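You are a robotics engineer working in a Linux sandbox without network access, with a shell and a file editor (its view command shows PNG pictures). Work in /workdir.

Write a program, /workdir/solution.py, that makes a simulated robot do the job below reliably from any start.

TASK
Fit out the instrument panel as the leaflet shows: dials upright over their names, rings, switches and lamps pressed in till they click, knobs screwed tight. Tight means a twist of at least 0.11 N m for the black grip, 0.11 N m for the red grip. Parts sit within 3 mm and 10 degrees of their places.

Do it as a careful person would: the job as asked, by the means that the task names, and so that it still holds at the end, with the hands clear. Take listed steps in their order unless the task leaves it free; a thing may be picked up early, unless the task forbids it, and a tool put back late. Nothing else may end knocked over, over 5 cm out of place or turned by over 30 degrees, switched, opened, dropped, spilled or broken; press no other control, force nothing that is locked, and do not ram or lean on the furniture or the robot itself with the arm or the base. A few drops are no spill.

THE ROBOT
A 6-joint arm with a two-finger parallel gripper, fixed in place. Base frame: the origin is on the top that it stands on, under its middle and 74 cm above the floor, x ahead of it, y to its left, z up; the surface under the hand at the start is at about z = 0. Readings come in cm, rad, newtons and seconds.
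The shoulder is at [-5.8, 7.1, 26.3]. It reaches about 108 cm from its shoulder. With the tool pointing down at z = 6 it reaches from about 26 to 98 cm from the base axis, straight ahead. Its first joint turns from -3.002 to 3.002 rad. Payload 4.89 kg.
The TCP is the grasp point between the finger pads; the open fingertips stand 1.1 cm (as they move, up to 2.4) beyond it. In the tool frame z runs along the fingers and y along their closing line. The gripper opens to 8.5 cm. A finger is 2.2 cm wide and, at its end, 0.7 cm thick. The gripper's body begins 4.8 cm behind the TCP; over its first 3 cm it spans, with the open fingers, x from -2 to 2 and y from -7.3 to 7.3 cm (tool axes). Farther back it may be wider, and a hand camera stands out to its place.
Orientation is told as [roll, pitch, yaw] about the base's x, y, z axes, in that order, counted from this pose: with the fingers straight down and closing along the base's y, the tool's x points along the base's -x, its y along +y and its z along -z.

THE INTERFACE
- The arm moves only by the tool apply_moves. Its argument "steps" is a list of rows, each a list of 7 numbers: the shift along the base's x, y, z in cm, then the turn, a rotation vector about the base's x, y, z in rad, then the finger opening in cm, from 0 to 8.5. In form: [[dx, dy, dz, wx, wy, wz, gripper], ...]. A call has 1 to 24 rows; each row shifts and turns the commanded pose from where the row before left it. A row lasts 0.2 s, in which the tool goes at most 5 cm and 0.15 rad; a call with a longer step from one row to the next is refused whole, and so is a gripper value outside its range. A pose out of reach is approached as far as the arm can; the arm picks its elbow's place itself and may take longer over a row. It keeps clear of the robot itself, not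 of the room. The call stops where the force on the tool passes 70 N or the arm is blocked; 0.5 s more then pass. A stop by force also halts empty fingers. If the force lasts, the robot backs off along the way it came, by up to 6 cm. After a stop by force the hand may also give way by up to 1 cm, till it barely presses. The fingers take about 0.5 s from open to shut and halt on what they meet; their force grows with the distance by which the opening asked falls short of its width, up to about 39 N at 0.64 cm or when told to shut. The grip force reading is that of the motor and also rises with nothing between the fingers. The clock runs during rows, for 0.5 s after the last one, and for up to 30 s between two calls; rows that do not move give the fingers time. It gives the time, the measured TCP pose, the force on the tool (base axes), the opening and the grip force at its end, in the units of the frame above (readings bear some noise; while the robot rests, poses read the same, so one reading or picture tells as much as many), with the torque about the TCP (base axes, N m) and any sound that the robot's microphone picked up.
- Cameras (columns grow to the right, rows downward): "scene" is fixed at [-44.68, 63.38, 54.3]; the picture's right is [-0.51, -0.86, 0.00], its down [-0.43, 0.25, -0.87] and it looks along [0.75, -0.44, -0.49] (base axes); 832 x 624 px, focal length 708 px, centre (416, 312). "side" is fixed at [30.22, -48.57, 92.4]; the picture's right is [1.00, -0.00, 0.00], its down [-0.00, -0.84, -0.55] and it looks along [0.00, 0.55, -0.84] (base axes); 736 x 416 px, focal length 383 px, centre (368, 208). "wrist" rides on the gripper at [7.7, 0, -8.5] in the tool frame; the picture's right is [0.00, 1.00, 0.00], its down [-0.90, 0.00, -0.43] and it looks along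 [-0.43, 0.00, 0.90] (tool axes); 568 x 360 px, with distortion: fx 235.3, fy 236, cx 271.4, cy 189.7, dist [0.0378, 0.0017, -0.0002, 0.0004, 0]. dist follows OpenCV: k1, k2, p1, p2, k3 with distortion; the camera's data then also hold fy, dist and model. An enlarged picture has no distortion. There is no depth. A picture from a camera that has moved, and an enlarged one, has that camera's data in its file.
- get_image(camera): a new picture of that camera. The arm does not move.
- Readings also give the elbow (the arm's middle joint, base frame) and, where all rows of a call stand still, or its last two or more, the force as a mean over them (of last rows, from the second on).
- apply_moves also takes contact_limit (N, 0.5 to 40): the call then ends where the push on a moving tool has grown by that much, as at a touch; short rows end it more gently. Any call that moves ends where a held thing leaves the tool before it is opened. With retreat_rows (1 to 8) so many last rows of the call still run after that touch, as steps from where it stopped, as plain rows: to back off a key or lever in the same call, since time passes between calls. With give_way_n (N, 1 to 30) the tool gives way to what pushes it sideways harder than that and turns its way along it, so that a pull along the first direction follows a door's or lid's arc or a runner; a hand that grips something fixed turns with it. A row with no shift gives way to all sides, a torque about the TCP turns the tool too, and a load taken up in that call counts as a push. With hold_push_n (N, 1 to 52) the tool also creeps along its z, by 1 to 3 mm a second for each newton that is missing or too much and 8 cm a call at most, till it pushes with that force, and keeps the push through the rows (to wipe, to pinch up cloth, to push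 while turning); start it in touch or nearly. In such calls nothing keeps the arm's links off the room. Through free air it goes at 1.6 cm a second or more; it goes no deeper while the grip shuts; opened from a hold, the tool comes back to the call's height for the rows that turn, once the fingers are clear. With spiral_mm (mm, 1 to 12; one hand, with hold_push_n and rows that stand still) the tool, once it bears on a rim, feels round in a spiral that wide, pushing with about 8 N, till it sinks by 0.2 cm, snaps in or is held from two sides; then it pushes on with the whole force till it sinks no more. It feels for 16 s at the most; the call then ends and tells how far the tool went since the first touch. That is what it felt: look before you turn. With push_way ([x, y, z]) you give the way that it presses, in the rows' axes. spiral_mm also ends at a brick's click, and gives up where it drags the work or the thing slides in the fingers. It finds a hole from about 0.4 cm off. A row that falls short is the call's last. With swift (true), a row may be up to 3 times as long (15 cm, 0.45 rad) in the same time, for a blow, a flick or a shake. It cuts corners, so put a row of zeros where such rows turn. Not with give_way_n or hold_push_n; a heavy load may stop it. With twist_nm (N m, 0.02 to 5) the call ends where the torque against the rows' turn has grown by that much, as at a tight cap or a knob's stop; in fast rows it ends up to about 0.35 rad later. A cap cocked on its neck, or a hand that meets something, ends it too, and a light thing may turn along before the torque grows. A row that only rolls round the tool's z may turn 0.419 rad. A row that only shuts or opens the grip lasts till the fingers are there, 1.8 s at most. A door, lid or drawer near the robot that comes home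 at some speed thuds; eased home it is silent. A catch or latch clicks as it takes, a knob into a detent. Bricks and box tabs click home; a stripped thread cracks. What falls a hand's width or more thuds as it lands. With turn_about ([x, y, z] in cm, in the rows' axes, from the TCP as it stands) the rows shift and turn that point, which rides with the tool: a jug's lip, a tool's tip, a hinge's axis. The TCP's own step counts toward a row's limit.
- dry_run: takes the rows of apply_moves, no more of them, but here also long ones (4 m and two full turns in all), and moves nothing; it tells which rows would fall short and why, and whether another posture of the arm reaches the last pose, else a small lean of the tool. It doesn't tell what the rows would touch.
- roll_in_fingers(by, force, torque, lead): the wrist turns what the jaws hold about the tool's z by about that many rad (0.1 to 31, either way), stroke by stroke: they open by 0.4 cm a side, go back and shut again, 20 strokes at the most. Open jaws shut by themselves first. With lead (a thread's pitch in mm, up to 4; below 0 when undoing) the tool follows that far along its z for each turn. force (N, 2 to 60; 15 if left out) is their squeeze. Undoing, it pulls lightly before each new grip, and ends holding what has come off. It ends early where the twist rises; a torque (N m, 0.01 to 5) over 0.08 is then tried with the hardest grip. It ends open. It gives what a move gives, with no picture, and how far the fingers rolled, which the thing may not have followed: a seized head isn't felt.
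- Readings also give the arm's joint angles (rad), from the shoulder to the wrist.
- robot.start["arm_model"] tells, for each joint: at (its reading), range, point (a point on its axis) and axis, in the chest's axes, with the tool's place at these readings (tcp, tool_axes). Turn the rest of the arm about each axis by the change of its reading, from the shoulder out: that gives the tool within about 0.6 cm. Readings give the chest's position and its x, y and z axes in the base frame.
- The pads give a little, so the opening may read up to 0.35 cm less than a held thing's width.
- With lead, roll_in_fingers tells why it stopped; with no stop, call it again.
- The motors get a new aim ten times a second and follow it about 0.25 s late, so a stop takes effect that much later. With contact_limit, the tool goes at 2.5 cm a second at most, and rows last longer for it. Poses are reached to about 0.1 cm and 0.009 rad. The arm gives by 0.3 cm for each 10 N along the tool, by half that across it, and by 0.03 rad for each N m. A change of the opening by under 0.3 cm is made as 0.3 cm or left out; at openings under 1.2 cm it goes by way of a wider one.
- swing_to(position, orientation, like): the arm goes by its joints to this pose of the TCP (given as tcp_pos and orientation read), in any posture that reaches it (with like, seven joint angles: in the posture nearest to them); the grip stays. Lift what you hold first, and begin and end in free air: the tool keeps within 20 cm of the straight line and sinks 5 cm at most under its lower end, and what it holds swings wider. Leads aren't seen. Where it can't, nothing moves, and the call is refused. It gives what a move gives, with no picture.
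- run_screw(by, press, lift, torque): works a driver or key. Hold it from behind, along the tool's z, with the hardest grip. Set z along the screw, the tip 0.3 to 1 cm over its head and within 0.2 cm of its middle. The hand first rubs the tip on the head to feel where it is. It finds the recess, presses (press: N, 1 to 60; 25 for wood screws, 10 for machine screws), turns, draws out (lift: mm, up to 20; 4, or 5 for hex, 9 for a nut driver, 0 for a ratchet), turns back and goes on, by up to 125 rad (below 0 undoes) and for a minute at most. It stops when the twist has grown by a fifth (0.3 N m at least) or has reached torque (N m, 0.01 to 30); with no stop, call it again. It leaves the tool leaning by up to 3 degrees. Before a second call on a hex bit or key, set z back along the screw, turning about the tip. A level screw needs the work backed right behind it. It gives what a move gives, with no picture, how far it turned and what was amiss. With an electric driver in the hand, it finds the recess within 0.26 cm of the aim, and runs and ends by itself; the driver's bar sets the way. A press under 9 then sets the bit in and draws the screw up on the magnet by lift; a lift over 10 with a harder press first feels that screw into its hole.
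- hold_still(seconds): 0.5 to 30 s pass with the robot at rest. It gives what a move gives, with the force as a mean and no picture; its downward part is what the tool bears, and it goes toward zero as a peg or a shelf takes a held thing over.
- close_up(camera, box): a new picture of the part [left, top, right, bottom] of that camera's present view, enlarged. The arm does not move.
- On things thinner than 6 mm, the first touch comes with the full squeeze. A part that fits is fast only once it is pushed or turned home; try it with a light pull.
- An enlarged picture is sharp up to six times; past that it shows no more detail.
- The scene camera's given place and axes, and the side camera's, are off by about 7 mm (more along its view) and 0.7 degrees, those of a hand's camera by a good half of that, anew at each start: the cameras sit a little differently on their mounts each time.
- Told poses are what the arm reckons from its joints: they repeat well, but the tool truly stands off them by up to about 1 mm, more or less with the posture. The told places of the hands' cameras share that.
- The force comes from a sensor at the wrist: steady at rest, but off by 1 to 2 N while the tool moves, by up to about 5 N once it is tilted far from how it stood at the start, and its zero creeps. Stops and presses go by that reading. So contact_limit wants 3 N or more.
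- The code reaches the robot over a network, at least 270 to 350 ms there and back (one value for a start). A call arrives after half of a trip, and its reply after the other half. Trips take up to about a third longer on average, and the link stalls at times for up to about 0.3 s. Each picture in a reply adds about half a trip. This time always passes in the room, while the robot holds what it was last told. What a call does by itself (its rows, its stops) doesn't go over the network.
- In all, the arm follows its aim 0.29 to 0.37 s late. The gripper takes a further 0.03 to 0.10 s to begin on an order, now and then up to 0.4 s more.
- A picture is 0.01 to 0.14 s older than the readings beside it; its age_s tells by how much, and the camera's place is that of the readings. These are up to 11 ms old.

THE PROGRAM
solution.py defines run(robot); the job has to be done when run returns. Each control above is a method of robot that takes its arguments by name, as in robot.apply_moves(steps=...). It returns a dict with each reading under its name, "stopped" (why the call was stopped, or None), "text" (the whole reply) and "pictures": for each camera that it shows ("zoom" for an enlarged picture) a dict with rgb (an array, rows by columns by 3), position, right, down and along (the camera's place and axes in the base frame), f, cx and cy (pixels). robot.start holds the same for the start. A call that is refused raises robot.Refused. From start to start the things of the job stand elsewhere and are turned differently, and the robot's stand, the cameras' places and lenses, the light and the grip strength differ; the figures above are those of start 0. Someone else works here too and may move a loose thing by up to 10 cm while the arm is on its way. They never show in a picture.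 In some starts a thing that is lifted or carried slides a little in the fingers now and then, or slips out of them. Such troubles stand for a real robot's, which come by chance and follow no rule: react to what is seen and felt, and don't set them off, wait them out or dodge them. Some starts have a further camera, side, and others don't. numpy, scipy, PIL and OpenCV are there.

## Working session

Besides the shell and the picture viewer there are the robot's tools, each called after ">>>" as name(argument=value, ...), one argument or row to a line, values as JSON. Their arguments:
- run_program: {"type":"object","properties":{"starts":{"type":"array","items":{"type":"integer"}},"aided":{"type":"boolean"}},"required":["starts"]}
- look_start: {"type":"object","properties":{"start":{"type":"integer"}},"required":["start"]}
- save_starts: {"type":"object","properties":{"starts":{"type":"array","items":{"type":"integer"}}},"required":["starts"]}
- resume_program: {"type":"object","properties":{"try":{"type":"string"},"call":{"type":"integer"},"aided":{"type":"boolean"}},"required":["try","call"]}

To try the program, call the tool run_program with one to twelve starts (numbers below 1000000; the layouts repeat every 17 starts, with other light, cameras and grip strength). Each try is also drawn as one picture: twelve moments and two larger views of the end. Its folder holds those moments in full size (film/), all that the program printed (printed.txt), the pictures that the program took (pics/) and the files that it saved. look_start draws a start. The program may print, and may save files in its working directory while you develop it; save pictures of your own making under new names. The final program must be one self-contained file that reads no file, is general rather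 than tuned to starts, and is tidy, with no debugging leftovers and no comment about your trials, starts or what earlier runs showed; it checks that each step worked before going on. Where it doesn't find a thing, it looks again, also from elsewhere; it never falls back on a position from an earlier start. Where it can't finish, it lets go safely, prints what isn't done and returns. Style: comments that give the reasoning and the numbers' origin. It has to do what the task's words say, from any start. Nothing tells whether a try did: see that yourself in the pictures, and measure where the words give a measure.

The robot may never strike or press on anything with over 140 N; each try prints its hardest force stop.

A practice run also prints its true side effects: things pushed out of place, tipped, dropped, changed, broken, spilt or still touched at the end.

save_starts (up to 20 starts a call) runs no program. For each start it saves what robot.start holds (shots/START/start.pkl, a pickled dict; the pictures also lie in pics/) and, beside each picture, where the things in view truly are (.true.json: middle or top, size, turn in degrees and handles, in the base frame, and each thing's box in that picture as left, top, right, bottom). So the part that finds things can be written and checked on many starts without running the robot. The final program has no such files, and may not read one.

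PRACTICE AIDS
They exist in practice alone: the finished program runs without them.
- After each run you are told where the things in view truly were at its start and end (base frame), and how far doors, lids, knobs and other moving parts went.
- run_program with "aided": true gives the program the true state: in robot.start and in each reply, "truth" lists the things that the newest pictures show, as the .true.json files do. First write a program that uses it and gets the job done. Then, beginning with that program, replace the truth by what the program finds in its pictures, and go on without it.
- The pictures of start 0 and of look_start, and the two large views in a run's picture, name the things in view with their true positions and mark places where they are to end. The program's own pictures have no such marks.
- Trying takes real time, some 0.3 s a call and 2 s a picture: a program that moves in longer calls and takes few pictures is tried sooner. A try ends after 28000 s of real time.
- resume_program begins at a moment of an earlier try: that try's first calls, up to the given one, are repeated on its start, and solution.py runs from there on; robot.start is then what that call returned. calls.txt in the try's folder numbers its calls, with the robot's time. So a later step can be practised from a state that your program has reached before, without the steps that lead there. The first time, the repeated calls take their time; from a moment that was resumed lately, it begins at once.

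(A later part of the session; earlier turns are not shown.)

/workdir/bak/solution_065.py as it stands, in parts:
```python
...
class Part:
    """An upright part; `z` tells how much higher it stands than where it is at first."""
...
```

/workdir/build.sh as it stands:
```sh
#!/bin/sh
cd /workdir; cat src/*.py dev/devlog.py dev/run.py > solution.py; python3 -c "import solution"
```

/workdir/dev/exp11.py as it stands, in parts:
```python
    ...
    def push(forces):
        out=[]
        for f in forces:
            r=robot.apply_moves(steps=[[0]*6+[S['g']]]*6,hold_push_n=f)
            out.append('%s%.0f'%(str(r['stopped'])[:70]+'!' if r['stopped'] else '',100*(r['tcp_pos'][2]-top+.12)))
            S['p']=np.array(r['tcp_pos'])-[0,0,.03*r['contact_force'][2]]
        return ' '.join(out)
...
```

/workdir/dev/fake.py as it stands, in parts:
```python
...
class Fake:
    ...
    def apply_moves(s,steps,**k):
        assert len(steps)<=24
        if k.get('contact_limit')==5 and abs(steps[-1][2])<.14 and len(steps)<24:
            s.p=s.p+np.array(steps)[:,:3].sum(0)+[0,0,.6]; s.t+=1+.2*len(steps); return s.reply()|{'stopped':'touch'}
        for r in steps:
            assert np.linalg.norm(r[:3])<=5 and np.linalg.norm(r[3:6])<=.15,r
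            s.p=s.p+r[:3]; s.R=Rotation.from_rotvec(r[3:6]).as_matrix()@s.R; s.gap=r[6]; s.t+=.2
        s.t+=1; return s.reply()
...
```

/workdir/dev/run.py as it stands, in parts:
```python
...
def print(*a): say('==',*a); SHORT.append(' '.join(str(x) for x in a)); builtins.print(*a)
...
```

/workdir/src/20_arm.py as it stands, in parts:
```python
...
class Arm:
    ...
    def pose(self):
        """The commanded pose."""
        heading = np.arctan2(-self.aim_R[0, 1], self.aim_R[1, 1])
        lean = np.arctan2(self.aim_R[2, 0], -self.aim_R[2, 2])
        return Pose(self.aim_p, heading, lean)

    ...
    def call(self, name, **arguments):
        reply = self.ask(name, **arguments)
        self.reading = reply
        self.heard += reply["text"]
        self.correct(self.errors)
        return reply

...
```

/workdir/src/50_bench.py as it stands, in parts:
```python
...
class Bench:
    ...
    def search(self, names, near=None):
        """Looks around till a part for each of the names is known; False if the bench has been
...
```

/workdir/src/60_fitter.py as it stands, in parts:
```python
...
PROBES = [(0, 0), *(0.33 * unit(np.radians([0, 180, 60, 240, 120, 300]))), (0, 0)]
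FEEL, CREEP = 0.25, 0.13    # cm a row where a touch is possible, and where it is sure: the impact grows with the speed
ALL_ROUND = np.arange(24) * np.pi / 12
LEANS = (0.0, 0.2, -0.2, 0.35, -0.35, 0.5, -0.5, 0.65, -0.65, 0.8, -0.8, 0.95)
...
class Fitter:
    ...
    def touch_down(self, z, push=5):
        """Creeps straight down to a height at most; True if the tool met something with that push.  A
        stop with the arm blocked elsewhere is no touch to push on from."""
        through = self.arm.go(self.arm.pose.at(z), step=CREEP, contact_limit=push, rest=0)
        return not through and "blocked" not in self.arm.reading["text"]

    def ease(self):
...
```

```bash
cd /workdir && python3 - <<'E'
import glob,re
for f in sorted(glob.glob('runs/0*/trace.txt')):
    L=open(f).read().split('\n'); step='';call=''
    for l in L:
        if re.match('[a-z]',l): step=l[:22]
        if l.startswith('#'): call=l
        m=re.search(r'row (\d+): the force on the tool passed its limit at (\d+)',l)
        if m and int(m.group(2))>74: print(f.split('/')[1],step,'|',m.group(2),'N |',' '.join(call.split()[:3]),call[call.rfind('gap'):])
E
cat dev/run.py; cat dev/stress.py | head -60; sed -n 1,400p runs/066_start13215/trace.txt | grep -A22 "^#75" | cut -c1-220
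```

```text
014_start1009  | 84 N | #325 apply fit/work gap 5.44 44.4 {'hold_push_n': 16}
014_start1019  | 93 N | #85 apply seat/fit gap 4.75 38.2 {'contact_limit': 5}
017_start2009  | 76 N | #253 apply g/jaws gap 0.0 41.0 
019_start4004  | 112 N | #453 apply g/press gap 0.0 38.2 {'hold_push_n': 24}
019_start4007  | 88 N | #477 apply g/press gap 0.0 33.7 {'hold_push_n': 24}
019_start4010  | 148 N | #473 apply g/press gap 0.0 35.6 {'hold_push_n': 24}
019_start4011  | 122 N | #493 apply g/press gap 0.0 37.1 {'hold_push_n': 24}
032_start6005  | 164 N | #275 apply g/insert gap 1.23 3.6 {'hold_push_n': 10, 'push_way': [0, 0, -1], 'spiral_mm': 5}
034_start7  | 78 N | #1344 apply g/jaws gap 1.8 40.5 
037_start0  | 83 N | #565 apply g/insert gap 2.4 34.9 {'hold_push_n': 10, 'push_way': [0, 0, -1], 'spiral_mm': 5}
051_start11025  | 118 N | #83 apply g/insert gap 4.77 33.6 {'hold_push_n': 10, 'push_way': [0, 0, -1]}
051_start11025  | 110 N | #543 apply g/insert gap 1.68 39.0 {'hold_push_n': 10, 'push_way': [0, 0, -1], 'spiral_mm': 5}
052_start11022  | 133 N | #101 apply g/trial gap 4.81 36.8 {'hold_push_n': 10, 'push_way': [0, 0, -1], 'spiral_mm': 5}
052_start11023  | 128 N | #147 apply g/trial gap 4.76 34.0 {'hold_push_n': 10, 'push_way': [0, 0, -1], 'spiral_mm': 5}
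052_start11023  | 133 N | #388 apply g/trial gap 1.68 36.1 {'hold_push_n': 5, 'push_way': [0, 0, -1], 'spiral_mm': 5}
052_start11023  | 151 N | #404 apply g/trial gap 1.68 36.8 {'hold_push_n': 10, 'push_way': [0, 0, -1], 'spiral_mm': 5}
052_start11023  | 116 N | #410 apply g/trial gap 1.72 36.9 {'hold_push_n': 5, 'push_way': [0, 0, -1], 'spiral_mm': 5}
052_start11025  | 75 N | #446 apply g/trial gap 1.76 40.9 {'hold_push_n': 10, 'push_way': [0, 0, -1], 'spiral_mm': 5}
052_start11025  | 85 N | #452 apply g/trial gap 1.76 40.7 {'hold_push_n': 5, 'push_way': [0, 0, -1], 'spiral_mm': 5}
052_start11025  | 82 N | #459 apply g/trial gap 1.76 40.0 {'hold_push_n': 10, 'push_way': [0, 0, -1], 'spiral_mm': 5}
052_start11028  | 87 N | #75 apply g/trial gap 4.76 35.4 {'hold_push_n': 5, 'push_way': [0, 0, -1], 'spiral_mm': 5}
052_start11028  | 126 N | #100 apply g/trial gap 4.76 36.3 {'hold_push_n': 5, 'push_way': [0, 0, -1], 'spiral_mm': 5}
052_start11028  | 76 N | #118 apply g/trial gap 4.76 35.8 {'hold_push_n': 10, 'push_way': [0, 0, -1], 'spiral_mm': 5}
052_start11028  | 84 N | #413 apply g/trial gap 1.83 42.0 {'hold_push_n': 10, 'push_way': [0, 0, -1], 'spiral_mm': 5}
052_start11028  | 132 N | #424 apply g/trial gap 1.83 43.3 {'hold_push_n': 10, 'push_way': [0, 0, -1], 'spiral_mm': 5}
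052_start11028  | 111 N | #430 apply g/trial gap 1.83 43.4 {'hold_push_n': 5, 'push_way': [0, 0, -1], 'spiral_mm': 5}
052_start11028  | 144 N | #436 apply g/trial gap 1.83 43.4 {'hold_push_n': 10, 'push_way': [0, 0, -1], 'spiral_mm': 5}
052_start11031  | 94 N | #109 apply g/trial gap 4.8 34.6 {'hold_push_n': 10, 'push_way': [0, 0, -1], 'spiral_mm': 5}
052_start11032  | 87 N | #76 apply g/trial gap 4.77 32.6 {'hold_push_n': 10, 'push_way': [0, 0, -1], 'spiral_mm': 5}
052_start11032  | 79 N | #87 apply g/trial gap 4.77 32.4 {'hold_push_n': 10, 'push_way': [0, 0, -1], 'spiral_mm': 5}
052_start11032  | 75 N | #94 apply g/trial gap 4.77 32.5 {'hold_push_n': 5, 'push_way': [0, 0, -1], 'spiral_mm': 5}
052_start11032  | 121 N | #117 apply g/trial gap 4.77 32.6 {'hold_push_n': 5, 'push_way': [0, 0, -1], 'spiral_mm': 5}
052_start11032  | 119 N | #412 apply g/trial gap 1.81 37.5 {'hold_push_n': 10, 'push_way': [0, 0, -1], 'spiral_mm': 5}
052_start11032  | 106 N | #422 apply g/trial gap 1.81 37.6 {'hold_push_n': 10, 'push_way': [0, 0, -1], 'spiral_mm': 5}
055_start12019  | 85 N | #728 apply g/touch_down gap 1.67 45.2 {'contact_limit': 12}
055_start12019  | 103 N | #777 apply g/touch_down gap 1.75 46.4 {'contact_limit': 12}
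055_start12019  | 77 N | #797 apply g/touch_down gap 1.82 48.7 {'contact_limit': 12}
055_start12019  | 108 N | #810 apply g/caught gap 1.82 48.9 
055_start12027  | 583 N | #447 apply g/touch_down gap 4.15 3.3 {'contact_limit': 5}
055_start12027  | 117 N | #572 apply g/touch_down gap 1.67 33.9 {'contact_limit': 12}
055_start12034  | 90 N | #564 apply g/touch_down gap 1.68 33.6 {'contact_limit': 12}
055_start12034  | 77 N | #638 apply g/touch_down gap 1.78 37.5 {'contact_limit': 12}
055_start12034  | 106 N | #642 apply g/touch_down gap 1.75 38.1 {'contact_limit': 12}
055_start12034  | 110 N | #662 apply g/touch_down gap 1.85 37.9 {'contact_limit': 12}
055_start12034  | 78 N | #663 apply g/caught gap 1.85 37.8 
055_start12034  | 78 N | #669 apply g/touch_down gap 1.85 37.9 {'contact_limit': 5}
055_start12034  | 83 N | #683 apply g/caught gap 1.85 38.1 
057_start12035  | 77 N | #795 apply g/touch_down gap 1.8 39.2 {'contact_limit': 12}
057_start12035  | 85 N | #882 apply g/touch_down gap 1.8 33.8 {'contact_limit': 5}


import builtins
SHORT=[]
def print(*a): say('==',*a); SHORT.append(' '.join(str(x) for x in a)); builtins.print(*a)
def note(*a):
    t=' '.join(str(x) for x in a)
    if not SHORT or SHORT[-1]!=t: say('==',t); SHORT.append(t)
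def spy(cls,name,before=None,after=None):
    f=getattr(cls,name)
    def g(self,*a,**k):
        if before: before(self,*a,**k)
        try: r=f(self,*a,**k)
        except Trouble as e:
            note('  !!',name,e); raise
        if after: after(self,r,*a,**k)
        return r
    setattr(cls,name,g)
def _panel(s,r):
    note('leaflet',s.leaflet and (s.panel.from_base(s.leaflet.origin).round(1),round(s.leaflet.angle-s.panel.angle,2)))
    EXTRA['panel']=(s.panel.origin,s.panel.angle); EXTRA['white']=s.white; note('panel',s.panel.origin.round(2),'%.2f'%np.degrees(s.panel.angle),s.arm.errors[:3].round(2),(s.arm.errors[3:]*1000).round(1))
spy(Bench,'find_panel',after=_panel)
spy(Bench,'search',after=lambda s,r,n,near=None: (len(n)>1 or not r) and note('  search',len(n),r,len(s.parts)))
spy(Fitter,'fit',before=lambda s,n,seat,again: note(n,s.arm.reading['time_s'],s.arm.posture,'#%d'%CALLS[0]))
spy(Bench,'forget_around',before=lambda s,xy: note('  !! no way',xy.round(1)))
spy(Fitter,'close_look',after=lambda s,r,p: note('  seen' if not p.z else '  check',r.name,(r.xy-p.xy).round(2),'%.1f'%np.degrees(wrap(r.angle-p.angle)),'%.2f'%r.score))
spy(Fitter,'grip',after=lambda s,r,part,pose,way: (not r or pose.lean or way.posture<0) and note('  grip',r,'lean',pose.lean,'posture',way.posture,'gap',s.arm.width))
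spy(Fitter,'put_back',before=lambda s: note('  put back'))
spy(Fitter,'insert',after=lambda s,r,way,insist=0: note('  in %.2f'%(s.arm.p[2]-way.pose.p[2]),(s.arm.p-way.pose.p)[:2].round(2),'spiral'*('in row 3' in s.arm.heard and 'two sides' in s.arm.heard),'click'*s.clicked()))
spy(Fitter,'check_dial')
spy(Fitter,'touch_down',after=lambda s,r,z,push=5: push>5 and note('  firm',r,'%.2f'%(s.arm.p[2]-z-0.6),s.arm.p[:2].round(2)))
spy(Fitter,'caught',after=lambda s,r: note('  caught',r))
spy(Fitter,'put_away',before=lambda s: note('  put away',s.arm.width))
spy(Fitter,'press',after=lambda s,r,p: note('  pressed',PUSH[0]))
spy(Fitter,'roll',after=lambda s,r,by,t=0: note('  rolled',r,'%.2f'%s.arm.p[2]))
spy(Mover,'swing',after=lambda s,r: note('  swing',r,'loaded'*len(s.load[:1])))
PUSH=[0]
def _rows(s,rows,**k):
    if 'hold_push_n' in k: PUSH[0]=k['hold_push_n']
    if 'push_way' in k: note('  %s from z %.2f'%('spiral' if 'spiral_mm' in k else 'shove',s.p[2]))
spy(Arm,'rows',before=_rows)
def _end(s,r): s.arm.look(at_height(s.bench.panel.to_base(PANEL_OUTLINE),PANEL_TOP))
spy(Fitter,'withdraw',after=_end)
_run=run
def run(robot):
    try: _run(Spy(robot))
    finally:
        save(); open('short.txt','w').write('\n'.join(SHORT)+'\n')
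_fb=FallenFit.best
def _best(s,places):
    p=_fb(s,places); ids=[next(i for i,l in enumerate(LOG) if l['pic']['rgb'] is v.rgb) for v in s.views]; name=s.name
    T=[t for i in ids for t in (LOG[i]['truth'] or []) if t['name']==name and np.linalg.norm(np.array(t['centre'])-p.middle)<3]
    note('  fallen',name,ids[0],len(ids),len(places),p.middle.round(1),'tilt %.0f score %.2f'%(np.degrees(p.tilt),p.score),'true',T and (T[0]['centre'],T[0]['tilt']))
    EXTRA.setdefault('fits',[]).append(dict(name=name,ids=ids,places=[q for q,_ in places],solids=[(x.normals,x.offsets) for x in s.solids],known=[(name,m[:2],0,m[2]-MIDDLES[s.kind][2]) for m in s.taken],middle=p.middle,R=p.R,score=p.score))
    return p
FallenFit.best=_best
spy(Fitter,'recover')
spy(Fitter,'ways_to_pick',before=lambda s,part,seat,leans,margin: margin<1.3 and note('  !! margin',margin,part.xy.round(1)))
# planner stress: all loose bench parts moved by up to 10 cm
from fake import *
import builtins
def shuffler(seed,log):
    rng=np.random.default_rng(seed)
    def f(B):
        for p in B.parts:
            if p.kind in ON_RACKS: continue
            for _ in range(30):
                xy=p.xy+rng.uniform(3,10)*unit(rng.uniform(0,7))
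                d=min(s.distance(at_height(xy,1.0)) for s in B.obstacles(but=p))-p.radius
                if d>1.2: p.xy=xy; p.angle+=rng.uniform(-.5,.5); break
        log.extend((p.name,p.xy.round(1).tolist()) for p in B.parts)
    return f
for seed in map(int,sys.argv[1].split(',')):
    log=[]; r=trial(seed%17,shuffler(seed,log))
    bad=[x for x in r.split('!!')[1:]]
    print(seed,seed%17,r[:16],'SW' in r,r.count('DOWN'),[b[:55] for b in bad],[l for l in log if any(b.startswith(l[0]) for b in bad)],flush=True)
```

```bash
cd /workdir && grep -n -A12 "^#7[6-9]" runs/066_start13215/trace.txt | cut -c1-230 | head -24; cat > solution.py <<'E'
import numpy as np, re
def run(robot):
    r=robot.start; print(r["tcp_pos"])
    rng=np.random.default_rng(1)
    gap=3.95
    def go(d,step,**k):
        n=int(max(1,np.ceil(np.linalg.norm(d)/step)))
        return robot.apply_moves(steps=[[*(np.array(d)/n),0,0,0,gap]]*n,**k)
    xy=np.array([33.73,13.77]); res={}
    for i in range(240):
        step=(0.25,0.13,0.05)[i%3]
        if i%3==0: aim=xy+rng.normal(0,0.05,2)
        p=np.array(r["tcp_pos"])
        r=go([*(aim-p[:2]),6.65-p[2]],0.13)
        s=re.search(r"limit at (\d+)",r["text"])
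        if s: print(i,"up",s.group(1))
        r=go([0,0,-1.1],step,contact_limit=5)
        s=re.search(r"limit at (\d+)",r["text"])
        if s or i<6: print(i,step,s and s.group(1),r["tcp_pos"],r["contact_force"],r["stopped"][:60])
E
grep -n "WIDTH\|width" src/40_parts.py | head
```

```text
64:#76 apply g/follow t 146.6 p [33.65, 13.73, 9.9] o [-0.002, 0.002, 0.43] F [-0.2, -0.4, -0.2] T [0.05, -0.05, 0.02] gap 4.75 33.3 
65:#77 apply g/settle t 147.8 p [33.65, 13.73, 9.9] o [-0.002, 0.002, 0.43] F [-0.24, -0.52, -0.23] T [0.06, -0.06, 0.04] gap 4.75 33.5 
66:#78 apply g/settle t 149.2 p [33.73, 13.72, 9.9] o [-0.002, 0.002, 0.43] F [-0.3, -0.3, -0.1] T [0.03, -0.08, 0.04] gap 4.75 33.4 
67:#79 apply g/settle t 150.5 p [33.73, 13.72, 9.91] o [-0.002, 0.002, 0.43] F [-0.3, -0.1, 0.0] T [0.0, -0.08, 0.04] gap 4.75 33.5 
68-#80 apply g/touch_down t 156.2 p [33.67, 13.76, 6.74] o [-0.002, 0.002, 0.43] F [-0.4, -0.1, 0.1] T [0.01, -0.07, 0.03] gap 4.75 33.3 {'contact_limit': 5}
69-#81 apply g/touch_down t 158.4 p [33.68, 13.76, 6.18] o [-0.002, 0.002, 0.43] F [0.5, -0.3, -0.3] T [0.02, 0.04, 0.03] gap 4.75 33.3 {'contact_limit': 5}
70-    >> stopped in row 7: the force on the tool changed by as much as was asked
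71-==   in -0.03 [-0.01  0.01]  
72-#82 apply g/jaws t 160.1 p [33.68, 13.76, 6.18] o [-0.002, 0.002, 0.43] F [0.25, -0.24, -0.1] T [0.02, 0.02, 0.04] gap 5.71 0.1 
73-#83 apply g/rise t 161.4 p [33.65, 13.76, 10.54] o [0.002, -0.002, 0.431] F [0.1, -0.6, -0.9] T [0.08, -0.01, 0.02] gap 5.71 0.1 
74-   [pic 16 close_look]
75-==   check fuel gauge [-0.05  0.05] 0.0 0.98
76-== speed gauge 161.4 1 #84
77-#86 apply g/follow t 165.1 p [39.01, -0.04, 19.07] o [0.003, -0.005, 1.173] F [-0.8, 0.1, 0.0] T [-0.02, -0.12, 0.02] gap 5.71 0.1 
78-#87 swing hop/swing t 167.4 p [39.26, 22.75, 29.37] o [1.26, 0.527, -0.108] F [-3.3, -1.6, -1.2] T [0.32, -0.21, -0.44] gap 5.71 0.0 
79-#88 swing hop/swing t 169.7 p [55.58, 15.48, 29.38] o [-1.264, 0.559, 2.421] F [-4.2, -1.8, 0.4] T [0.06, -0.11, -0.08] gap 5.71 0.1 
13:    """Corners of an upright plate, from (half width along x, height) pairs."""
71:    def width(self):
239:    for step, widths, spread in ((reach / 4, (0.2, 0.35), turns), (reach / 12, (0.08, 0.16), (-0.1, 0, 0.1)),
243:        widths = np.maximum(np.array(widths) / pixel, np.arange(len(widths)) * 0.6 + 1.2)[:, None, None]
247:            inside, outside = (sample(feature, shifts[:, None, None] + uv + side * widths * normals)
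```

```bash
cd /workdir && python3 - <<'E'
import importlib.util,numpy as np
s=importlib.util.spec_from_file_location('s','bak/solution_065.py');m=importlib.util.module_from_spec(s);s.loader.exec_module(m)
w=m.Part('fuel gauge',np.zeros(2),0,1).width;print(w)
t=open('solution.py').read().replace('gap=3.95','gap=%r'%float(w-1));open('solution.py','w').write(t)
E
```

```text
4.8
```

>>> resume_program(
  try="065_start13215",
  call=79,
)

```text
start 13215: the program ran to its end; ended at 1149 s after 480 calls; force stops 8, the hardest at 102 N; side effects: ip fuel is still touched; picture: runs/072_start13215/film.png
truly, at the start (base frame, cm): fuel gauge middle [43.3, 19.5, 1.7], turned -54.0 degrees; speed gauge middle [20.5, 19.5, 1.7], turned -141.0 degrees; horizon gauge middle [35.3, 26.7, 1.7], turned -88.0 degrees; altitude gauge middle [12.0, 36.1, 1.7], turned -64.0 degrees; engine gauge middle [24.7, 28.1, 1.7], turned -92.0 degrees; starter key middle [43.5, -32.0, 2.6], turned -90.0 degrees; bezel ring middle [16.8, -12.3, 0.8], turned -92.0 degrees; bezel ring middle [19.5, -22.3, 0.8], turned -56.0 degrees; bezel ring middle [12.6, -34.1, 0.8], turned -93.0 degrees; bezel ring middle [43.9, -17.3, 0.8], turned -99.0 degrees; bezel ring middle [35.1, -34.8, 0.8], turned -53.0 degrees; toggle middle [43.5, 36.5, 2.6], turned -90.0 degrees; toggle middle [43.5, 32.0, 2.6], turned -90.0 degrees; toggle middle [43.5, 27.5, 2.6], turned -90.0 degrees; red lens middle [43.5, -36.5, 2.4], turned -90.0 degrees; green lens middle [43.5, -27.5, 2.4], turned -90.0 degrees
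truly, at the end (base frame, cm): fuel gauge middle [33.6, 13.7, 3.6], turned -92.0 degrees; speed gauge middle [20.5, 19.5, 1.7], turned -141.0 degrees; horizon gauge middle [35.3, 26.7, 1.7], turned -88.0 degrees; altitude gauge middle [12.0, 36.1, 1.7], turned -64.0 degrees; engine gauge middle [24.7, 28.1, 1.7], turned -92.0 degrees; starter key middle [43.5, -32.0, 2.6], turned -90.0 degrees; bezel ring middle [16.8, -12.3, 0.8], turned -92.0 degrees; bezel ring middle [19.5, -22.3, 0.8], turned -56.0 degrees; bezel ring middle [12.6, -34.1, 0.8], turned -93.0 degrees; bezel ring middle [43.9, -17.3, 0.8], turned -99.0 degrees; bezel ring middle [35.1, -34.8, 0.8], turned -53.0 degrees; toggle middle [43.5, 36.5, 2.6], turned -90.0 degrees; toggle middle [43.5, 32.0, 2.6], turned -90.0 degrees; toggle middle [43.5, 27.5, 2.6], turned -90.0 degrees; red lens middle [43.5, -36.5, 2.4], turned -90.0 degrees; green lens middle [43.5, -27.5, 2.4], turned -90.0 degrees
[33.69, 13.79, 6.61]
0 0.25 None [33.75, 13.77, 6.2] [-0.3, 0.3, -0.6] stopped in row 4: the force on the tool changed by as much a
1 0.13 None [33.71, 13.79, 6.17] [-1.1, -0.1, 1.5] stopped in row 6: the force on the tool changed by as much a
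2 0.05 None [33.72, 13.78, 6.14] [-0.5, -0.4, 0.2] stopped in row 13: the force on the tool changed by as much 
3 0.25 None [33.75, 13.74, 6.14] [-0.9, 0.7, -0.2] stopped in row 5: the force on the tool changed by as much a
4 0.13 None [33.75, 13.7, 6.17] [-0.9, -0.5, 0.0] stopped in row 7: the force on the tool changed by as much a
5 0.05 None [33.75, 13.72, 6.16] [-1.3, -0.1, 0.1] stopped in row 12: the force on the tool changed by as much 
30 0.25 102 [33.73, 13.74, 6.17] [-1.1, 0.8, -1.8] stopped in row 5: the force on the tool passed its limit at 
43 0.13 82 [33.77, 13.79, 6.19] [-1.0, -0.4, 0.3] stopped in row 7: the force on the tool passed its limit at 
57 0.25 80 [33.78, 13.81, 6.17] [0.6, -0.7, -0.8] stopped in row 5: the force on the tool passed its limit at 
99 0.25 72 [33.77, 13.81, 6.18] [0.5, -0.1, -0.2] stopped in row 5: the force on the tool passed its limit at 
108 0.25 70 [33.76, 13.79, 6.17] [-1.3, -0.4, 0.2] stopped in row 5: the force on the tool passed its limit at 
126 0.25 70 [33.76, 13.82, 6.17] [-0.6, -0.4, 0.4] stopped in row 4: the force on the tool passed its limit at 
195 0.25 98 [33.72, 13.78, 6.17] [1.0, 0.1, 0.0] stopped in row 5: the force on the tool passed its limit at 
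201 0.25 70 [33.71, 13.74, 6.16] [-0.2, 0.7, 0.9] stopped in row 5: the force on the tool passed its limit at
```

```bash
cd /workdir && python3 - <<'E'
p='src/60_fitter.py'; t=open(p).read()
a='FEEL, CREEP = 0.25, 0.13    # cm a row where a touch is possible, and where it is sure: the impact grows with the speed\n'
b='''# The cm a row where a touch is unlikely, possible and sure.  The jolt of a rigid part that lands on
# the panel grows with the speed; at the last of these it stays under the robot's force stop.
FEEL, CREEP, LAND = 0.25, 0.13, 0.05
'''
assert a in t; t=t.replace(a,b)
a='''        """Creeps straight down to a height at most; True if the tool met something with that push.  A
        stop with the arm blocked elsewhere is no touch to push on from."""
        through = self.arm.go(self.arm.pose.at(z), step=CREEP, contact_limit=push, rest=0)
        return not through and "blocked" not in self.arm.reading["text"]
'''
b='''        """Creeps straight down to a height at most, slowest for the last call's worth of rows; True if the tool
        met something with that push.  A stop with the arm blocked elsewhere is no touch to push on from."""
        arm = self.arm
        for height, step in ((z + (ROWS - 1) * LAND, CREEP), (z, LAND)):
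            if height < arm.pose.p[2] and not arm.go(arm.pose.at(height), step=step, contact_limit=push, rest=0):
                return "blocked" not in arm.reading["text"]
        return False
'''
assert a in t; t=t.replace(a,b); open(p,'w').write(t)
E
./build.sh
cat > dev/depths.py <<'E'
import glob,sys,re,numpy as np,collections
D=collections.defaultdict(list);F=collections.Counter();P=collections.defaultdict(collections.Counter)
for f in glob.glob('/workdir/runs/%s_*/short.txt'%sys.argv[1]):
    for l in open(f):
        m=re.match(r'[a-z ]*?(gauge|ring|toggle|lens|knob|key) \d',l)
        if m and l[0]!=' ': k=m.group(1)
        if l.startswith('  in '): D[k].append(float(l.split()[1]))
        if l.startswith('  firm'): F[k]+=1
        if l.startswith('  pressed'): P[k][l.split()[1]]+=1
for k,v in D.items(): print(k,len(v),np.percentile(v,[0,10,50,90,100]).round(2),'firm',F[k],dict(P[k]))
E
python3 dev/depths.py 064
```

```text
gauge 61 [-0.03 -0.02  0.    0.06  0.4 ] firm 1 {}
ring 60 [-0.13  0.11  0.13  0.16  0.28] firm 0 {'37': 12, '24': 48}
toggle 36 [0.02 0.1  0.13 0.16 0.5 ] firm 1 {'24': 30, '37': 5}
lens 24 [0.09 0.12 0.13 0.26 0.32] firm 2 {'37': 5, '24': 19}
knob 24 [0.11 0.12 0.14 0.17 0.26] firm 2 {}
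key 12 [-0.03 -0.02  0.    0.05  0.65] firm 1 {}
```

>>> run_program(
  starts=[13300,13301,13302,13303,13304,13307,13308,13309],
)

```text
start 13300: the program ran to its end; ended at 1406 s after 617 calls; force stops 0; side effects: none; picture: runs/073_start13300/film.png
truly, at the start (base frame, cm): fuel gauge middle [43.3, 19.5, 1.7], turned -54.0 degrees; speed gauge middle [20.5, 19.5, 1.7], turned -141.0 degrees; horizon gauge middle [35.3, 26.7, 1.7], turned -88.0 degrees; altitude gauge middle [12.0, 36.1, 1.7], turned -64.0 degrees; engine gauge middle [24.7, 28.1, 1.7], turned -92.0 degrees; starter key middle [43.5, -32.0, 2.6], turned -90.0 degrees; bezel ring middle [16.8, -12.3, 0.8], turned -92.0 degrees; bezel ring middle [19.5, -22.3, 0.8], turned -56.0 degrees; bezel ring middle [12.6, -34.1, 0.8], turned -93.0 degrees; bezel ring middle [43.9, -17.3, 0.8], turned -99.0 degrees; bezel ring middle [35.1, -34.8, 0.8], turned -53.0 degrees; toggle middle [43.5, 36.5, 2.6], turned -90.0 degrees; toggle middle [43.5, 32.0, 2.6], turned -90.0 degrees; toggle middle [43.5, 27.5, 2.6], turned -90.0 degrees; red lens middle [43.5, -36.5, 2.4], turned -90.0 degrees; green lens middle [43.5, -27.5, 2.4], turned -90.0 degrees
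truly, at the end (base frame, cm): fuel gauge middle [33.7, 13.7, 3.5], turned -90.0 degrees; speed gauge middle [39.5, 7.8, 3.5], turned -87.0 degrees; horizon gauge middle [40.7, 0.0, 3.5], turned -90.0 degrees; altitude gauge middle [39.5, -7.8, 3.5], turned -90.0 degrees; engine gauge middle [33.8, -13.7, 3.5], turned -90.0 degrees; starter key middle [33.5, 0.0, 4.9], turned -89.0 degrees; bezel ring middle [33.7, -13.7, 4.8], turned -63.0 degrees; bezel ring middle [40.7, 0.0, 4.8], turned 68.0 degrees; bezel ring middle [39.5, -7.8, 4.8], turned -33.0 degrees; bezel ring middle [39.5, 7.8, 4.8], turned -84.0 degrees; bezel ring middle [33.7, 13.7, 4.8], turned 83.0 degrees; toggle middle [28.5, -4.5, 4.5], turned -90.0 degrees; toggle middle [28.5, 0.0, 4.5], turned -90.0 degrees; toggle middle [28.5, 4.5, 4.5], turned -90.0 degrees; red lens middle [33.5, 4.5, 4.3], turned -15.0 degrees; green lens middle [33.5, -4.5, 4.3], turned -124.0 degrees
The panel is fitted out.

start 13301: the program ran to its end; ended at 1514 s after 659 calls; force stops 0; side effects: none; picture: runs/073_start13301/film.png
truly, at the start (base frame, cm): fuel gauge middle [25.4, 35.5, 1.7], turned -33.0 degrees; speed gauge middle [10.5, 31.1, 1.7], turned -50.0 degrees; horizon gauge middle [7.5, 40.2, 1.7], turned -56.0 degrees; altitude gauge middle [-10.0, 34.3, 1.7], turned -2.0 degrees; engine gauge middle [0.9, 32.8, 1.7], turned -48.0 degrees; starter key middle [60.5, 1.0, 2.6], turned -45.0 degrees; bezel ring middle [34.1, -6.7, 0.8], turned -53.0 degrees; bezel ring middle [42.4, -11.2, 0.8], turned -27.0 degrees; bezel ring middle [50.2, -25.0, 0.8], turned -28.0 degrees; bezel ring middle [47.1, 1.1, 0.8], turned -44.0 degrees; bezel ring middle [58.9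, -6.5, 0.8], turned -59.0 degrees; toggle middle [12.0, 49.5, 2.6], turned -45.0 degrees; toggle middle [15.2, 46.3, 2.6], turned -45.0 degrees; toggle middle [18.4, 43.1, 2.6], turned -45.0 degrees; red lens middle [63.6, -2.1, 2.4], turned -45.0 degrees; green lens middle [57.3, 4.2, 2.4], turned -45.0 degrees
truly, at the end (base frame, cm): fuel gauge middle [21.3, 26.5, 3.5], turned -44.0 degrees; speed gauge middle [29.5, 26.3, 3.5], turned -46.0 degrees; horizon gauge middle [35.9, 21.7, 3.5], turned -45.0 degrees; altitude gauge middle [40.5, 15.3, 3.5], turned -45.0 degrees; engine gauge middle [40.6, 7.1, 3.5], turned -45.0 degrees; starter key middle [30.7, 16.7, 4.9], turned -45.0 degrees; bezel ring middle [40.6, 7.1, 4.8], turned 7.0 degrees; bezel ring middle [35.9, 21.7, 4.8], turned -26.0 degrees; bezel ring middle [40.5, 15.3, 4.8], turned -13.0 degrees; bezel ring middle [21.2, 26.4, 4.8], turned 31.0 degrees; bezel ring middle [29.5, 26.4, 4.8], turned -30.0 degrees; toggle middle [24.0, 16.3, 4.5], turned -45.0 degrees; toggle middle [30.4, 9.9, 4.5], turned -45.0 degrees; toggle middle [27.2, 13.1, 4.5], turned -45.0 degrees; red lens middle [27.6, 19.8, 4.3], turned -45.0 degrees; green lens middle [33.9, 13.4, 4.3], turned -60.0 degrees
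The panel is fitted out.

start 13302: the program ran to its end; ended at 1398 s after 639 calls; force stops 0; side effects: none; picture: runs/073_start13302/film.png
truly, at the start (base frame, cm): fuel gauge middle [14.4, 34.5, 1.7], turned 2.0 degrees; speed gauge middle [4.2, 18.8, 1.7], turned -105.0 degrees; horizon gauge middle [9.0, 26.5, 1.7], turned -36.0 degrees; altitude gauge middle [-12.1, 33.2, 1.7], turned 26.0 degrees; engine gauge middle [1.3, 35.0, 1.7], turned -65.0 degrees; starter key middle [60.5, 1.0, 2.6], turned -45.0 degrees; bezel ring middle [40.2, -8.5, 0.8], turned -65.0 degrees; bezel ring middle [45.8, -15.7, 0.8], turned -10.0 degrees; bezel ring middle [55.6, -22.1, 0.8], turned -64.0 degrees; bezel ring middle [49.6, 6.5, 0.8], turned -62.0 degrees; bezel ring middle [54.6, -10.1, 0.8], turned -41.0 degrees; toggle middle [12.0, 49.5, 2.6], turned -45.0 degrees; toggle middle [15.2, 46.3, 2.6], turned -45.0 degrees; toggle middle [18.4, 43.1, 2.6], turned -45.0 degrees; red lens middle [63.6, -2.1, 2.4], turned -45.0 degrees; green lens middle [57.3, 4.2, 2.4], turned -45.0 degrees
truly, at the end (base frame, cm): fuel gauge middle [21.2, 26.5, 3.5], turned -45.0 degrees; speed gauge middle [29.5, 26.4, 3.5], turned -46.0 degrees; horizon gauge middle [35.9, 21.7, 3.5], turned -45.0 degrees; altitude gauge middle [40.5, 15.3, 3.5], turned -45.0 degrees; engine gauge middle [40.6, 7.0, 3.5], turned -45.0 degrees; starter key middle [30.8, 16.6, 4.9], turned -45.0 degrees; bezel ring middle [35.9, 21.7, 4.8], turned 24.0 degrees; bezel ring middle [40.6, 7.1, 4.8], turned 20.0 degrees; bezel ring middle [40.5, 15.3, 4.8], turned 11.0 degrees; bezel ring middle [21.2, 26.4, 4.8], turned -62.0 degrees; bezel ring middle [29.5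, 26.4, 4.8], turned -27.0 degrees; toggle middle [24.0, 16.3, 4.5], turned -45.0 degrees; toggle middle [30.4, 9.9, 4.5], turned -45.0 degrees; toggle middle [27.2, 13.1, 4.5], turned -45.0 degrees; red lens middle [27.6, 19.8, 4.3], turned -45.0 degrees; green lens middle [33.9, 13.4, 4.3], turned -15.0 degrees
The panel is fitted out.

start 13303: the program ran to its end; ended at 1479 s after 617 calls; force stops 0; side effects: none; picture: runs/073_start13303/film.png
truly, at the start (base frame, cm): fuel gauge middle [18.6, 34.1, 1.7], turned -23.0 degrees; speed gauge middle [0.8, 15.8, 1.7], turned -50.0 degrees; horizon gauge middle [7.3, 23.7, 1.7], turned -49.0 degrees; altitude gauge middle [-9.1, 42.8, 1.7], turned 34.0 degrees; engine gauge middle [6.3, 36.3, 1.7], turned -65.0 degrees; starter key middle [60.5, 1.0, 2.6], turned -45.0 degrees; bezel ring middle [32.8, -9.0, 0.8], turned -65.0 degrees; bezel ring middle [41.5, -20.6, 0.8], turned -16.0 degrees; bezel ring middle [48.3, -13.9, 0.8], turned -43.0 degrees; bezel ring middle [47.1, 3.7, 0.8], turned -80.0 degrees; bezel ring middle [42.5, -5.0, 0.8], turned -44.0 degrees; toggle middle [12.0, 49.5, 2.6], turned -45.0 degrees; toggle middle [15.2, 46.3, 2.6], turned -45.0 degrees; toggle middle [18.4, 43.1, 2.6], turned -45.0 degrees; red lens middle [63.6, -2.1, 2.4], turned -45.0 degrees; green lens middle [57.3, 4.2, 2.4], turned -45.0 degrees
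truly, at the end (base frame, cm): fuel gauge middle [21.3, 26.4, 3.5], turned -45.0 degrees; speed gauge middle [29.5, 26.4, 3.5], turned -45.0 degrees; horizon gauge middle [35.9, 21.7, 3.5], turned -45.0 degrees; altitude gauge middle [40.5, 15.3, 3.5], turned -45.0 degrees; engine gauge middle [40.6, 7.1, 3.5], turned -44.0 degrees; starter key middle [30.8, 16.6, 4.9], turned -45.0 degrees; bezel ring middle [40.5, 15.3, 4.8], turned 11.0 degrees; bezel ring middle [40.6, 7.1, 4.8], turned 59.0 degrees; bezel ring middle [35.9, 21.7, 4.8], turned 31.0 degrees; bezel ring middle [29.5, 26.4, 4.8], turned -65.0 degrees; bezel ring middle [21.2, 26.4, 4.8], turned 1.0 degrees; toggle middle [24.0, 16.3, 4.5], turned -45.0 degrees; toggle middle [30.4, 9.9, 4.5], turned -45.0 degrees; toggle middle [27.2, 13.1, 4.5], turned -45.0 degrees; red lens middle [27.6, 19.8, 4.3], turned -45.0 degrees; green lens middle [33.9, 13.4, 4.3], turned -15.0 degrees
The panel is fitted out.

start 13304: the program ran to its end; ended at 1461 s after 614 calls; force stops 0; side effects: none; picture: runs/073_start13304/film.png
truly, at the start (base frame, cm): fuel gauge middle [34.6, 73.5, 1.7], turned -68.0 degrees; speed gauge middle [26.7, 75.4, 1.7], turned -93.0 degrees; horizon gauge middle [33.2, 83.2, 1.7], turned -96.0 degrees; altitude gauge middle [26.3, 91.8, 1.7], turned -61.0 degrees; engine gauge middle [15.1, 80.9, 1.7], turned -136.0 degrees; starter key middle [43.5, 18.0, 2.6], turned -90.0 degrees; bezel ring middle [17.9, 25.6, 0.8], turned -111.0 degrees; bezel ring middle [19.8, 15.7, 0.8], turned -109.0 degrees; bezel ring middle [34.4, 5.8, 0.8], turned -91.0 degrees; bezel ring middle [31.8, 24.0, 0.8], turned -63.0 degrees; bezel ring middle [35.6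, 14.6, 0.8], turned -86.0 degrees; toggle middle [43.5, 86.5, 2.6], turned -90.0 degrees; toggle middle [43.5, 82.0, 2.6], turned -90.0 degrees; toggle middle [43.5, 77.5, 2.6], turned -90.0 degrees; red lens middle [43.5, 13.5, 2.4], turned -90.0 degrees; green lens middle [43.5, 22.5, 2.4], turned -90.0 degrees
truly, at the end (base frame, cm): fuel gauge middle [33.7, 63.7, 3.5], turned -89.0 degrees; speed gauge middle [39.5, 57.9, 3.5], turned -90.0 degrees; horizon gauge middle [40.7, 50.0, 3.5], turned -90.0 degrees; altitude gauge middle [39.5, 42.2, 3.5], turned -90.0 degrees; engine gauge middle [33.7, 36.3, 3.5], turned -90.0 degrees; starter key middle [33.5, 50.1, 4.9], turned -90.0 degrees; bezel ring middle [39.5, 42.2, 4.8], turned -80.0 degrees; bezel ring middle [33.7, 36.3, 4.8], turned -49.0 degrees; bezel ring middle [40.7, 50.0, 4.8], turned 14.0 degrees; bezel ring middle [33.7, 63.7, 4.8], turned 26.0 degrees; bezel ring middle [39.5, 57.8, 4.8], turned 5.0 degrees; toggle middle [28.5, 45.5, 4.5], turned -90.0 degrees; toggle middle [28.5, 50.0, 4.5], turned -90.0 degrees; toggle middle [28.5, 54.5, 4.5], turned -90.0 degrees; red lens middle [33.5, 54.5, 4.3], turned -60.0 degrees; green lens middle [33.5, 45.5, 4.3], turned -30.0 degrees
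The panel is fitted out.

start 13307: the program ran to its end; ended at 1601 s after 715 calls; force stops 0; side effects: none; picture: runs/073_start13307/film.png
truly, at the start (base frame, cm): fuel gauge middle [33.8, 35.0, 1.7], turned -76.0 degrees; speed gauge middle [12.4, 32.3, 1.7], turned -88.0 degrees; horizon gauge middle [34.0, 46.1, 1.7], turned -85.0 degrees; altitude gauge middle [27.3, 53.5, 1.7], turned -26.0 degrees; engine gauge middle [20.3, 41.6, 1.7], turned -82.0 degrees; starter key middle [43.5, -22.0, 2.6], turned -90.0 degrees; bezel ring middle [17.2, -5.2, 0.8], turned -90.0 degrees; bezel ring middle [22.8, -14.2, 0.8], turned -70.0 degrees; bezel ring middle [19.4, -34.1, 0.8], turned -101.0 degrees; bezel ring middle [39.1, -9.9, 0.8], turned -62.0 degrees; bezel ring middle [29.2, -26.5, 0.8], turned -66.0 degrees; toggle middle [43.5, 46.5, 2.6], turned -90.0 degrees; toggle middle [43.5, 42.0, 2.6], turned -90.0 degrees; toggle middle [43.5, 37.5, 2.6], turned -90.0 degrees; red lens middle [43.5, -26.5, 2.4], turned -90.0 degrees; green lens middle [43.5, -17.5, 2.4], turned -90.0 degrees
truly, at the end (base frame, cm): fuel gauge middle [33.7, 23.7, 3.5], turned -90.0 degrees; speed gauge middle [39.5, 17.8, 3.5], turned -94.0 degrees; horizon gauge middle [40.7, 10.0, 3.5], turned -90.0 degrees; altitude gauge middle [39.5, 2.2, 3.5], turned -90.0 degrees; engine gauge middle [33.7, -3.7, 3.5], turned -90.0 degrees; starter key middle [33.5, 10.0, 4.9], turned -91.0 degrees; bezel ring middle [33.7, -3.7, 4.8], turned -45.0 degrees; bezel ring middle [40.7, 10.0, 4.8], turned 59.0 degrees; bezel ring middle [39.5, 2.2, 4.8], turned -26.0 degrees; bezel ring middle [39.5, 17.8, 4.8], turned -64.0 degrees; bezel ring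 middle [33.7, 23.7, 4.8], turned 83.0 degrees; toggle middle [28.5, 14.5, 4.5], turned -90.0 degrees; toggle middle [28.5, 10.0, 4.5], turned -90.0 degrees; toggle middle [28.5, 5.5, 4.5], turned -90.0 degrees; red lens middle [33.5, 14.5, 4.3], turned 13.0 degrees; green lens middle [33.5, 5.5, 4.3], turned -60.0 degrees
The panel is fitted out.

start 13308: the program ran to its end; ended at 1453 s after 608 calls; force stops 2, the hardest at 85 N; side effects: none; picture: runs/073_start13308/film.png
truly, at the start (base frame, cm): fuel gauge middle [36.1, 49.9, 1.7], turned -67.0 degrees; speed gauge middle [14.2, 52.0, 1.7], turned -120.0 degrees; horizon gauge middle [22.2, 54.3, 1.7], turned -106.0 degrees; altitude gauge middle [35.5, 64.8, 1.7], turned -50.0 degrees; engine gauge middle [26.6, 63.5, 1.7], turned -123.0 degrees; starter key middle [43.5, -2.0, 2.6], turned -90.0 degrees; bezel ring middle [22.7, 8.0, 0.8], turned -71.0 degrees; bezel ring middle [17.4, -5.6, 0.8], turned -81.0 degrees; bezel ring middle [33.3, -18.1, 0.8], turned -91.0 degrees; bezel ring middle [36.7, 5.3, 0.8], turned -87.0 degrees; bezel ring middle [27.4, -5.0, 0.8], turned -81.0 degrees; toggle middle [43.5, 66.5, 2.6], turned -90.0 degrees; toggle middle [43.5, 62.0, 2.6], turned -90.0 degrees; toggle middle [43.5, 57.5, 2.6], turned -90.0 degrees; red lens middle [43.5, -6.5, 2.4], turned -90.0 degrees; green lens middle [43.5, 2.5, 2.4], turned -90.0 degrees
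truly, at the end (base frame, cm): fuel gauge middle [33.7, 43.7, 3.5], turned -87.0 degrees; speed gauge middle [39.5, 37.8, 3.5], turned -90.0 degrees; horizon gauge middle [40.7, 30.0, 3.5], turned -90.0 degrees; altitude gauge middle [39.5, 22.2, 3.5], turned -90.0 degrees; engine gauge middle [33.7, 16.3, 3.5], turned -90.0 degrees; starter key middle [33.5, 30.0, 4.9], turned -90.0 degrees; bezel ring middle [39.5, 22.2, 4.8], turned -12.0 degrees; bezel ring middle [33.7, 16.3, 4.8], turned -110.0 degrees; bezel ring middle [39.5, 37.8, 4.8], turned 59.0 degrees; bezel ring middle [33.7, 43.7, 4.8], turned -71.0 degrees; bezel ring middle [40.7, 30.0, 4.8], turned -35.0 degrees; toggle middle [28.5, 25.5, 4.5], turned -90.0 degrees; toggle middle [28.5, 30.0, 4.5], turned -90.0 degrees; toggle middle [28.5, 34.5, 4.5], turned -90.0 degrees; red lens middle [33.5, 34.5, 4.3], turned -90.0 degrees; green lens middle [33.5, 25.5, 4.3], turned -86.0 degrees
The panel is fitted out.

start 13309: the program ran to its end; ended at 1435 s after 631 calls; force stops 0; side effects: none; picture: runs/073_start13309/film.png
truly, at the start (base frame, cm): fuel gauge middle [23.7, 36.5, 1.7], turned -29.0 degrees; speed gauge middle [0.2, 20.2, 1.7], turned -108.0 degrees; horizon gauge middle [11.7, 33.3, 1.7], turned -13.0 degrees; altitude gauge middle [-6.1, 27.7, 1.7], turned -2.0 degrees; engine gauge middle [-0.2, 38.7, 1.7], turned -35.0 degrees; starter key middle [60.5, 1.0, 2.6], turned -45.0 degrees; bezel ring middle [33.8, -12.9, 0.8], turned -50.0 degrees; bezel ring middle [45.3, -16.1, 0.8], turned -53.0 degrees; bezel ring middle [56.3, -18.1, 0.8], turned -64.0 degrees; bezel ring middle [47.6, -1.1, 0.8], turned -52.0 degrees; bezel ring middle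 [53.6, -8.5, 0.8], turned -37.0 degrees; toggle middle [12.0, 49.5, 2.6], turned -45.0 degrees; toggle middle [15.2, 46.3, 2.6], turned -45.0 degrees; toggle middle [18.4, 43.1, 2.6], turned -45.0 degrees; red lens middle [63.6, -2.1, 2.4], turned -45.0 degrees; green lens middle [57.3, 4.2, 2.4], turned -45.0 degrees
truly, at the end (base frame, cm): fuel gauge middle [21.3, 26.5, 3.5], turned -44.0 degrees; speed gauge middle [29.5, 26.4, 3.5], turned -45.0 degrees; horizon gauge middle [35.9, 21.8, 3.5], turned -45.0 degrees; altitude gauge middle [40.6, 15.3, 3.5], turned -45.0 degrees; engine gauge middle [40.6, 7.0, 3.5], turned -45.0 degrees; starter key middle [30.8, 16.6, 4.9], turned -45.0 degrees; bezel ring middle [40.6, 7.1, 4.8], turned -21.0 degrees; bezel ring middle [40.5, 15.3, 4.8], turned 22.0 degrees; bezel ring middle [35.9, 21.7, 4.8], turned -20.0 degrees; bezel ring middle [21.2, 26.4, 4.8], turned 53.0 degrees; bezel ring middle [29.5, 26.4, 4.8], turned 53.0 degrees; toggle middle [24.0, 16.3, 4.5], turned -46.0 degrees; toggle middle [30.4, 9.9, 4.5], turned -45.0 degrees; toggle middle [27.2, 13.1, 4.5], turned -45.0 degrees; red lens middle [27.6, 19.8, 4.3], turned -45.0 degrees; green lens middle [33.9, 13.4, 4.3], turned -60.0 degrees
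The panel is fitted out.
```

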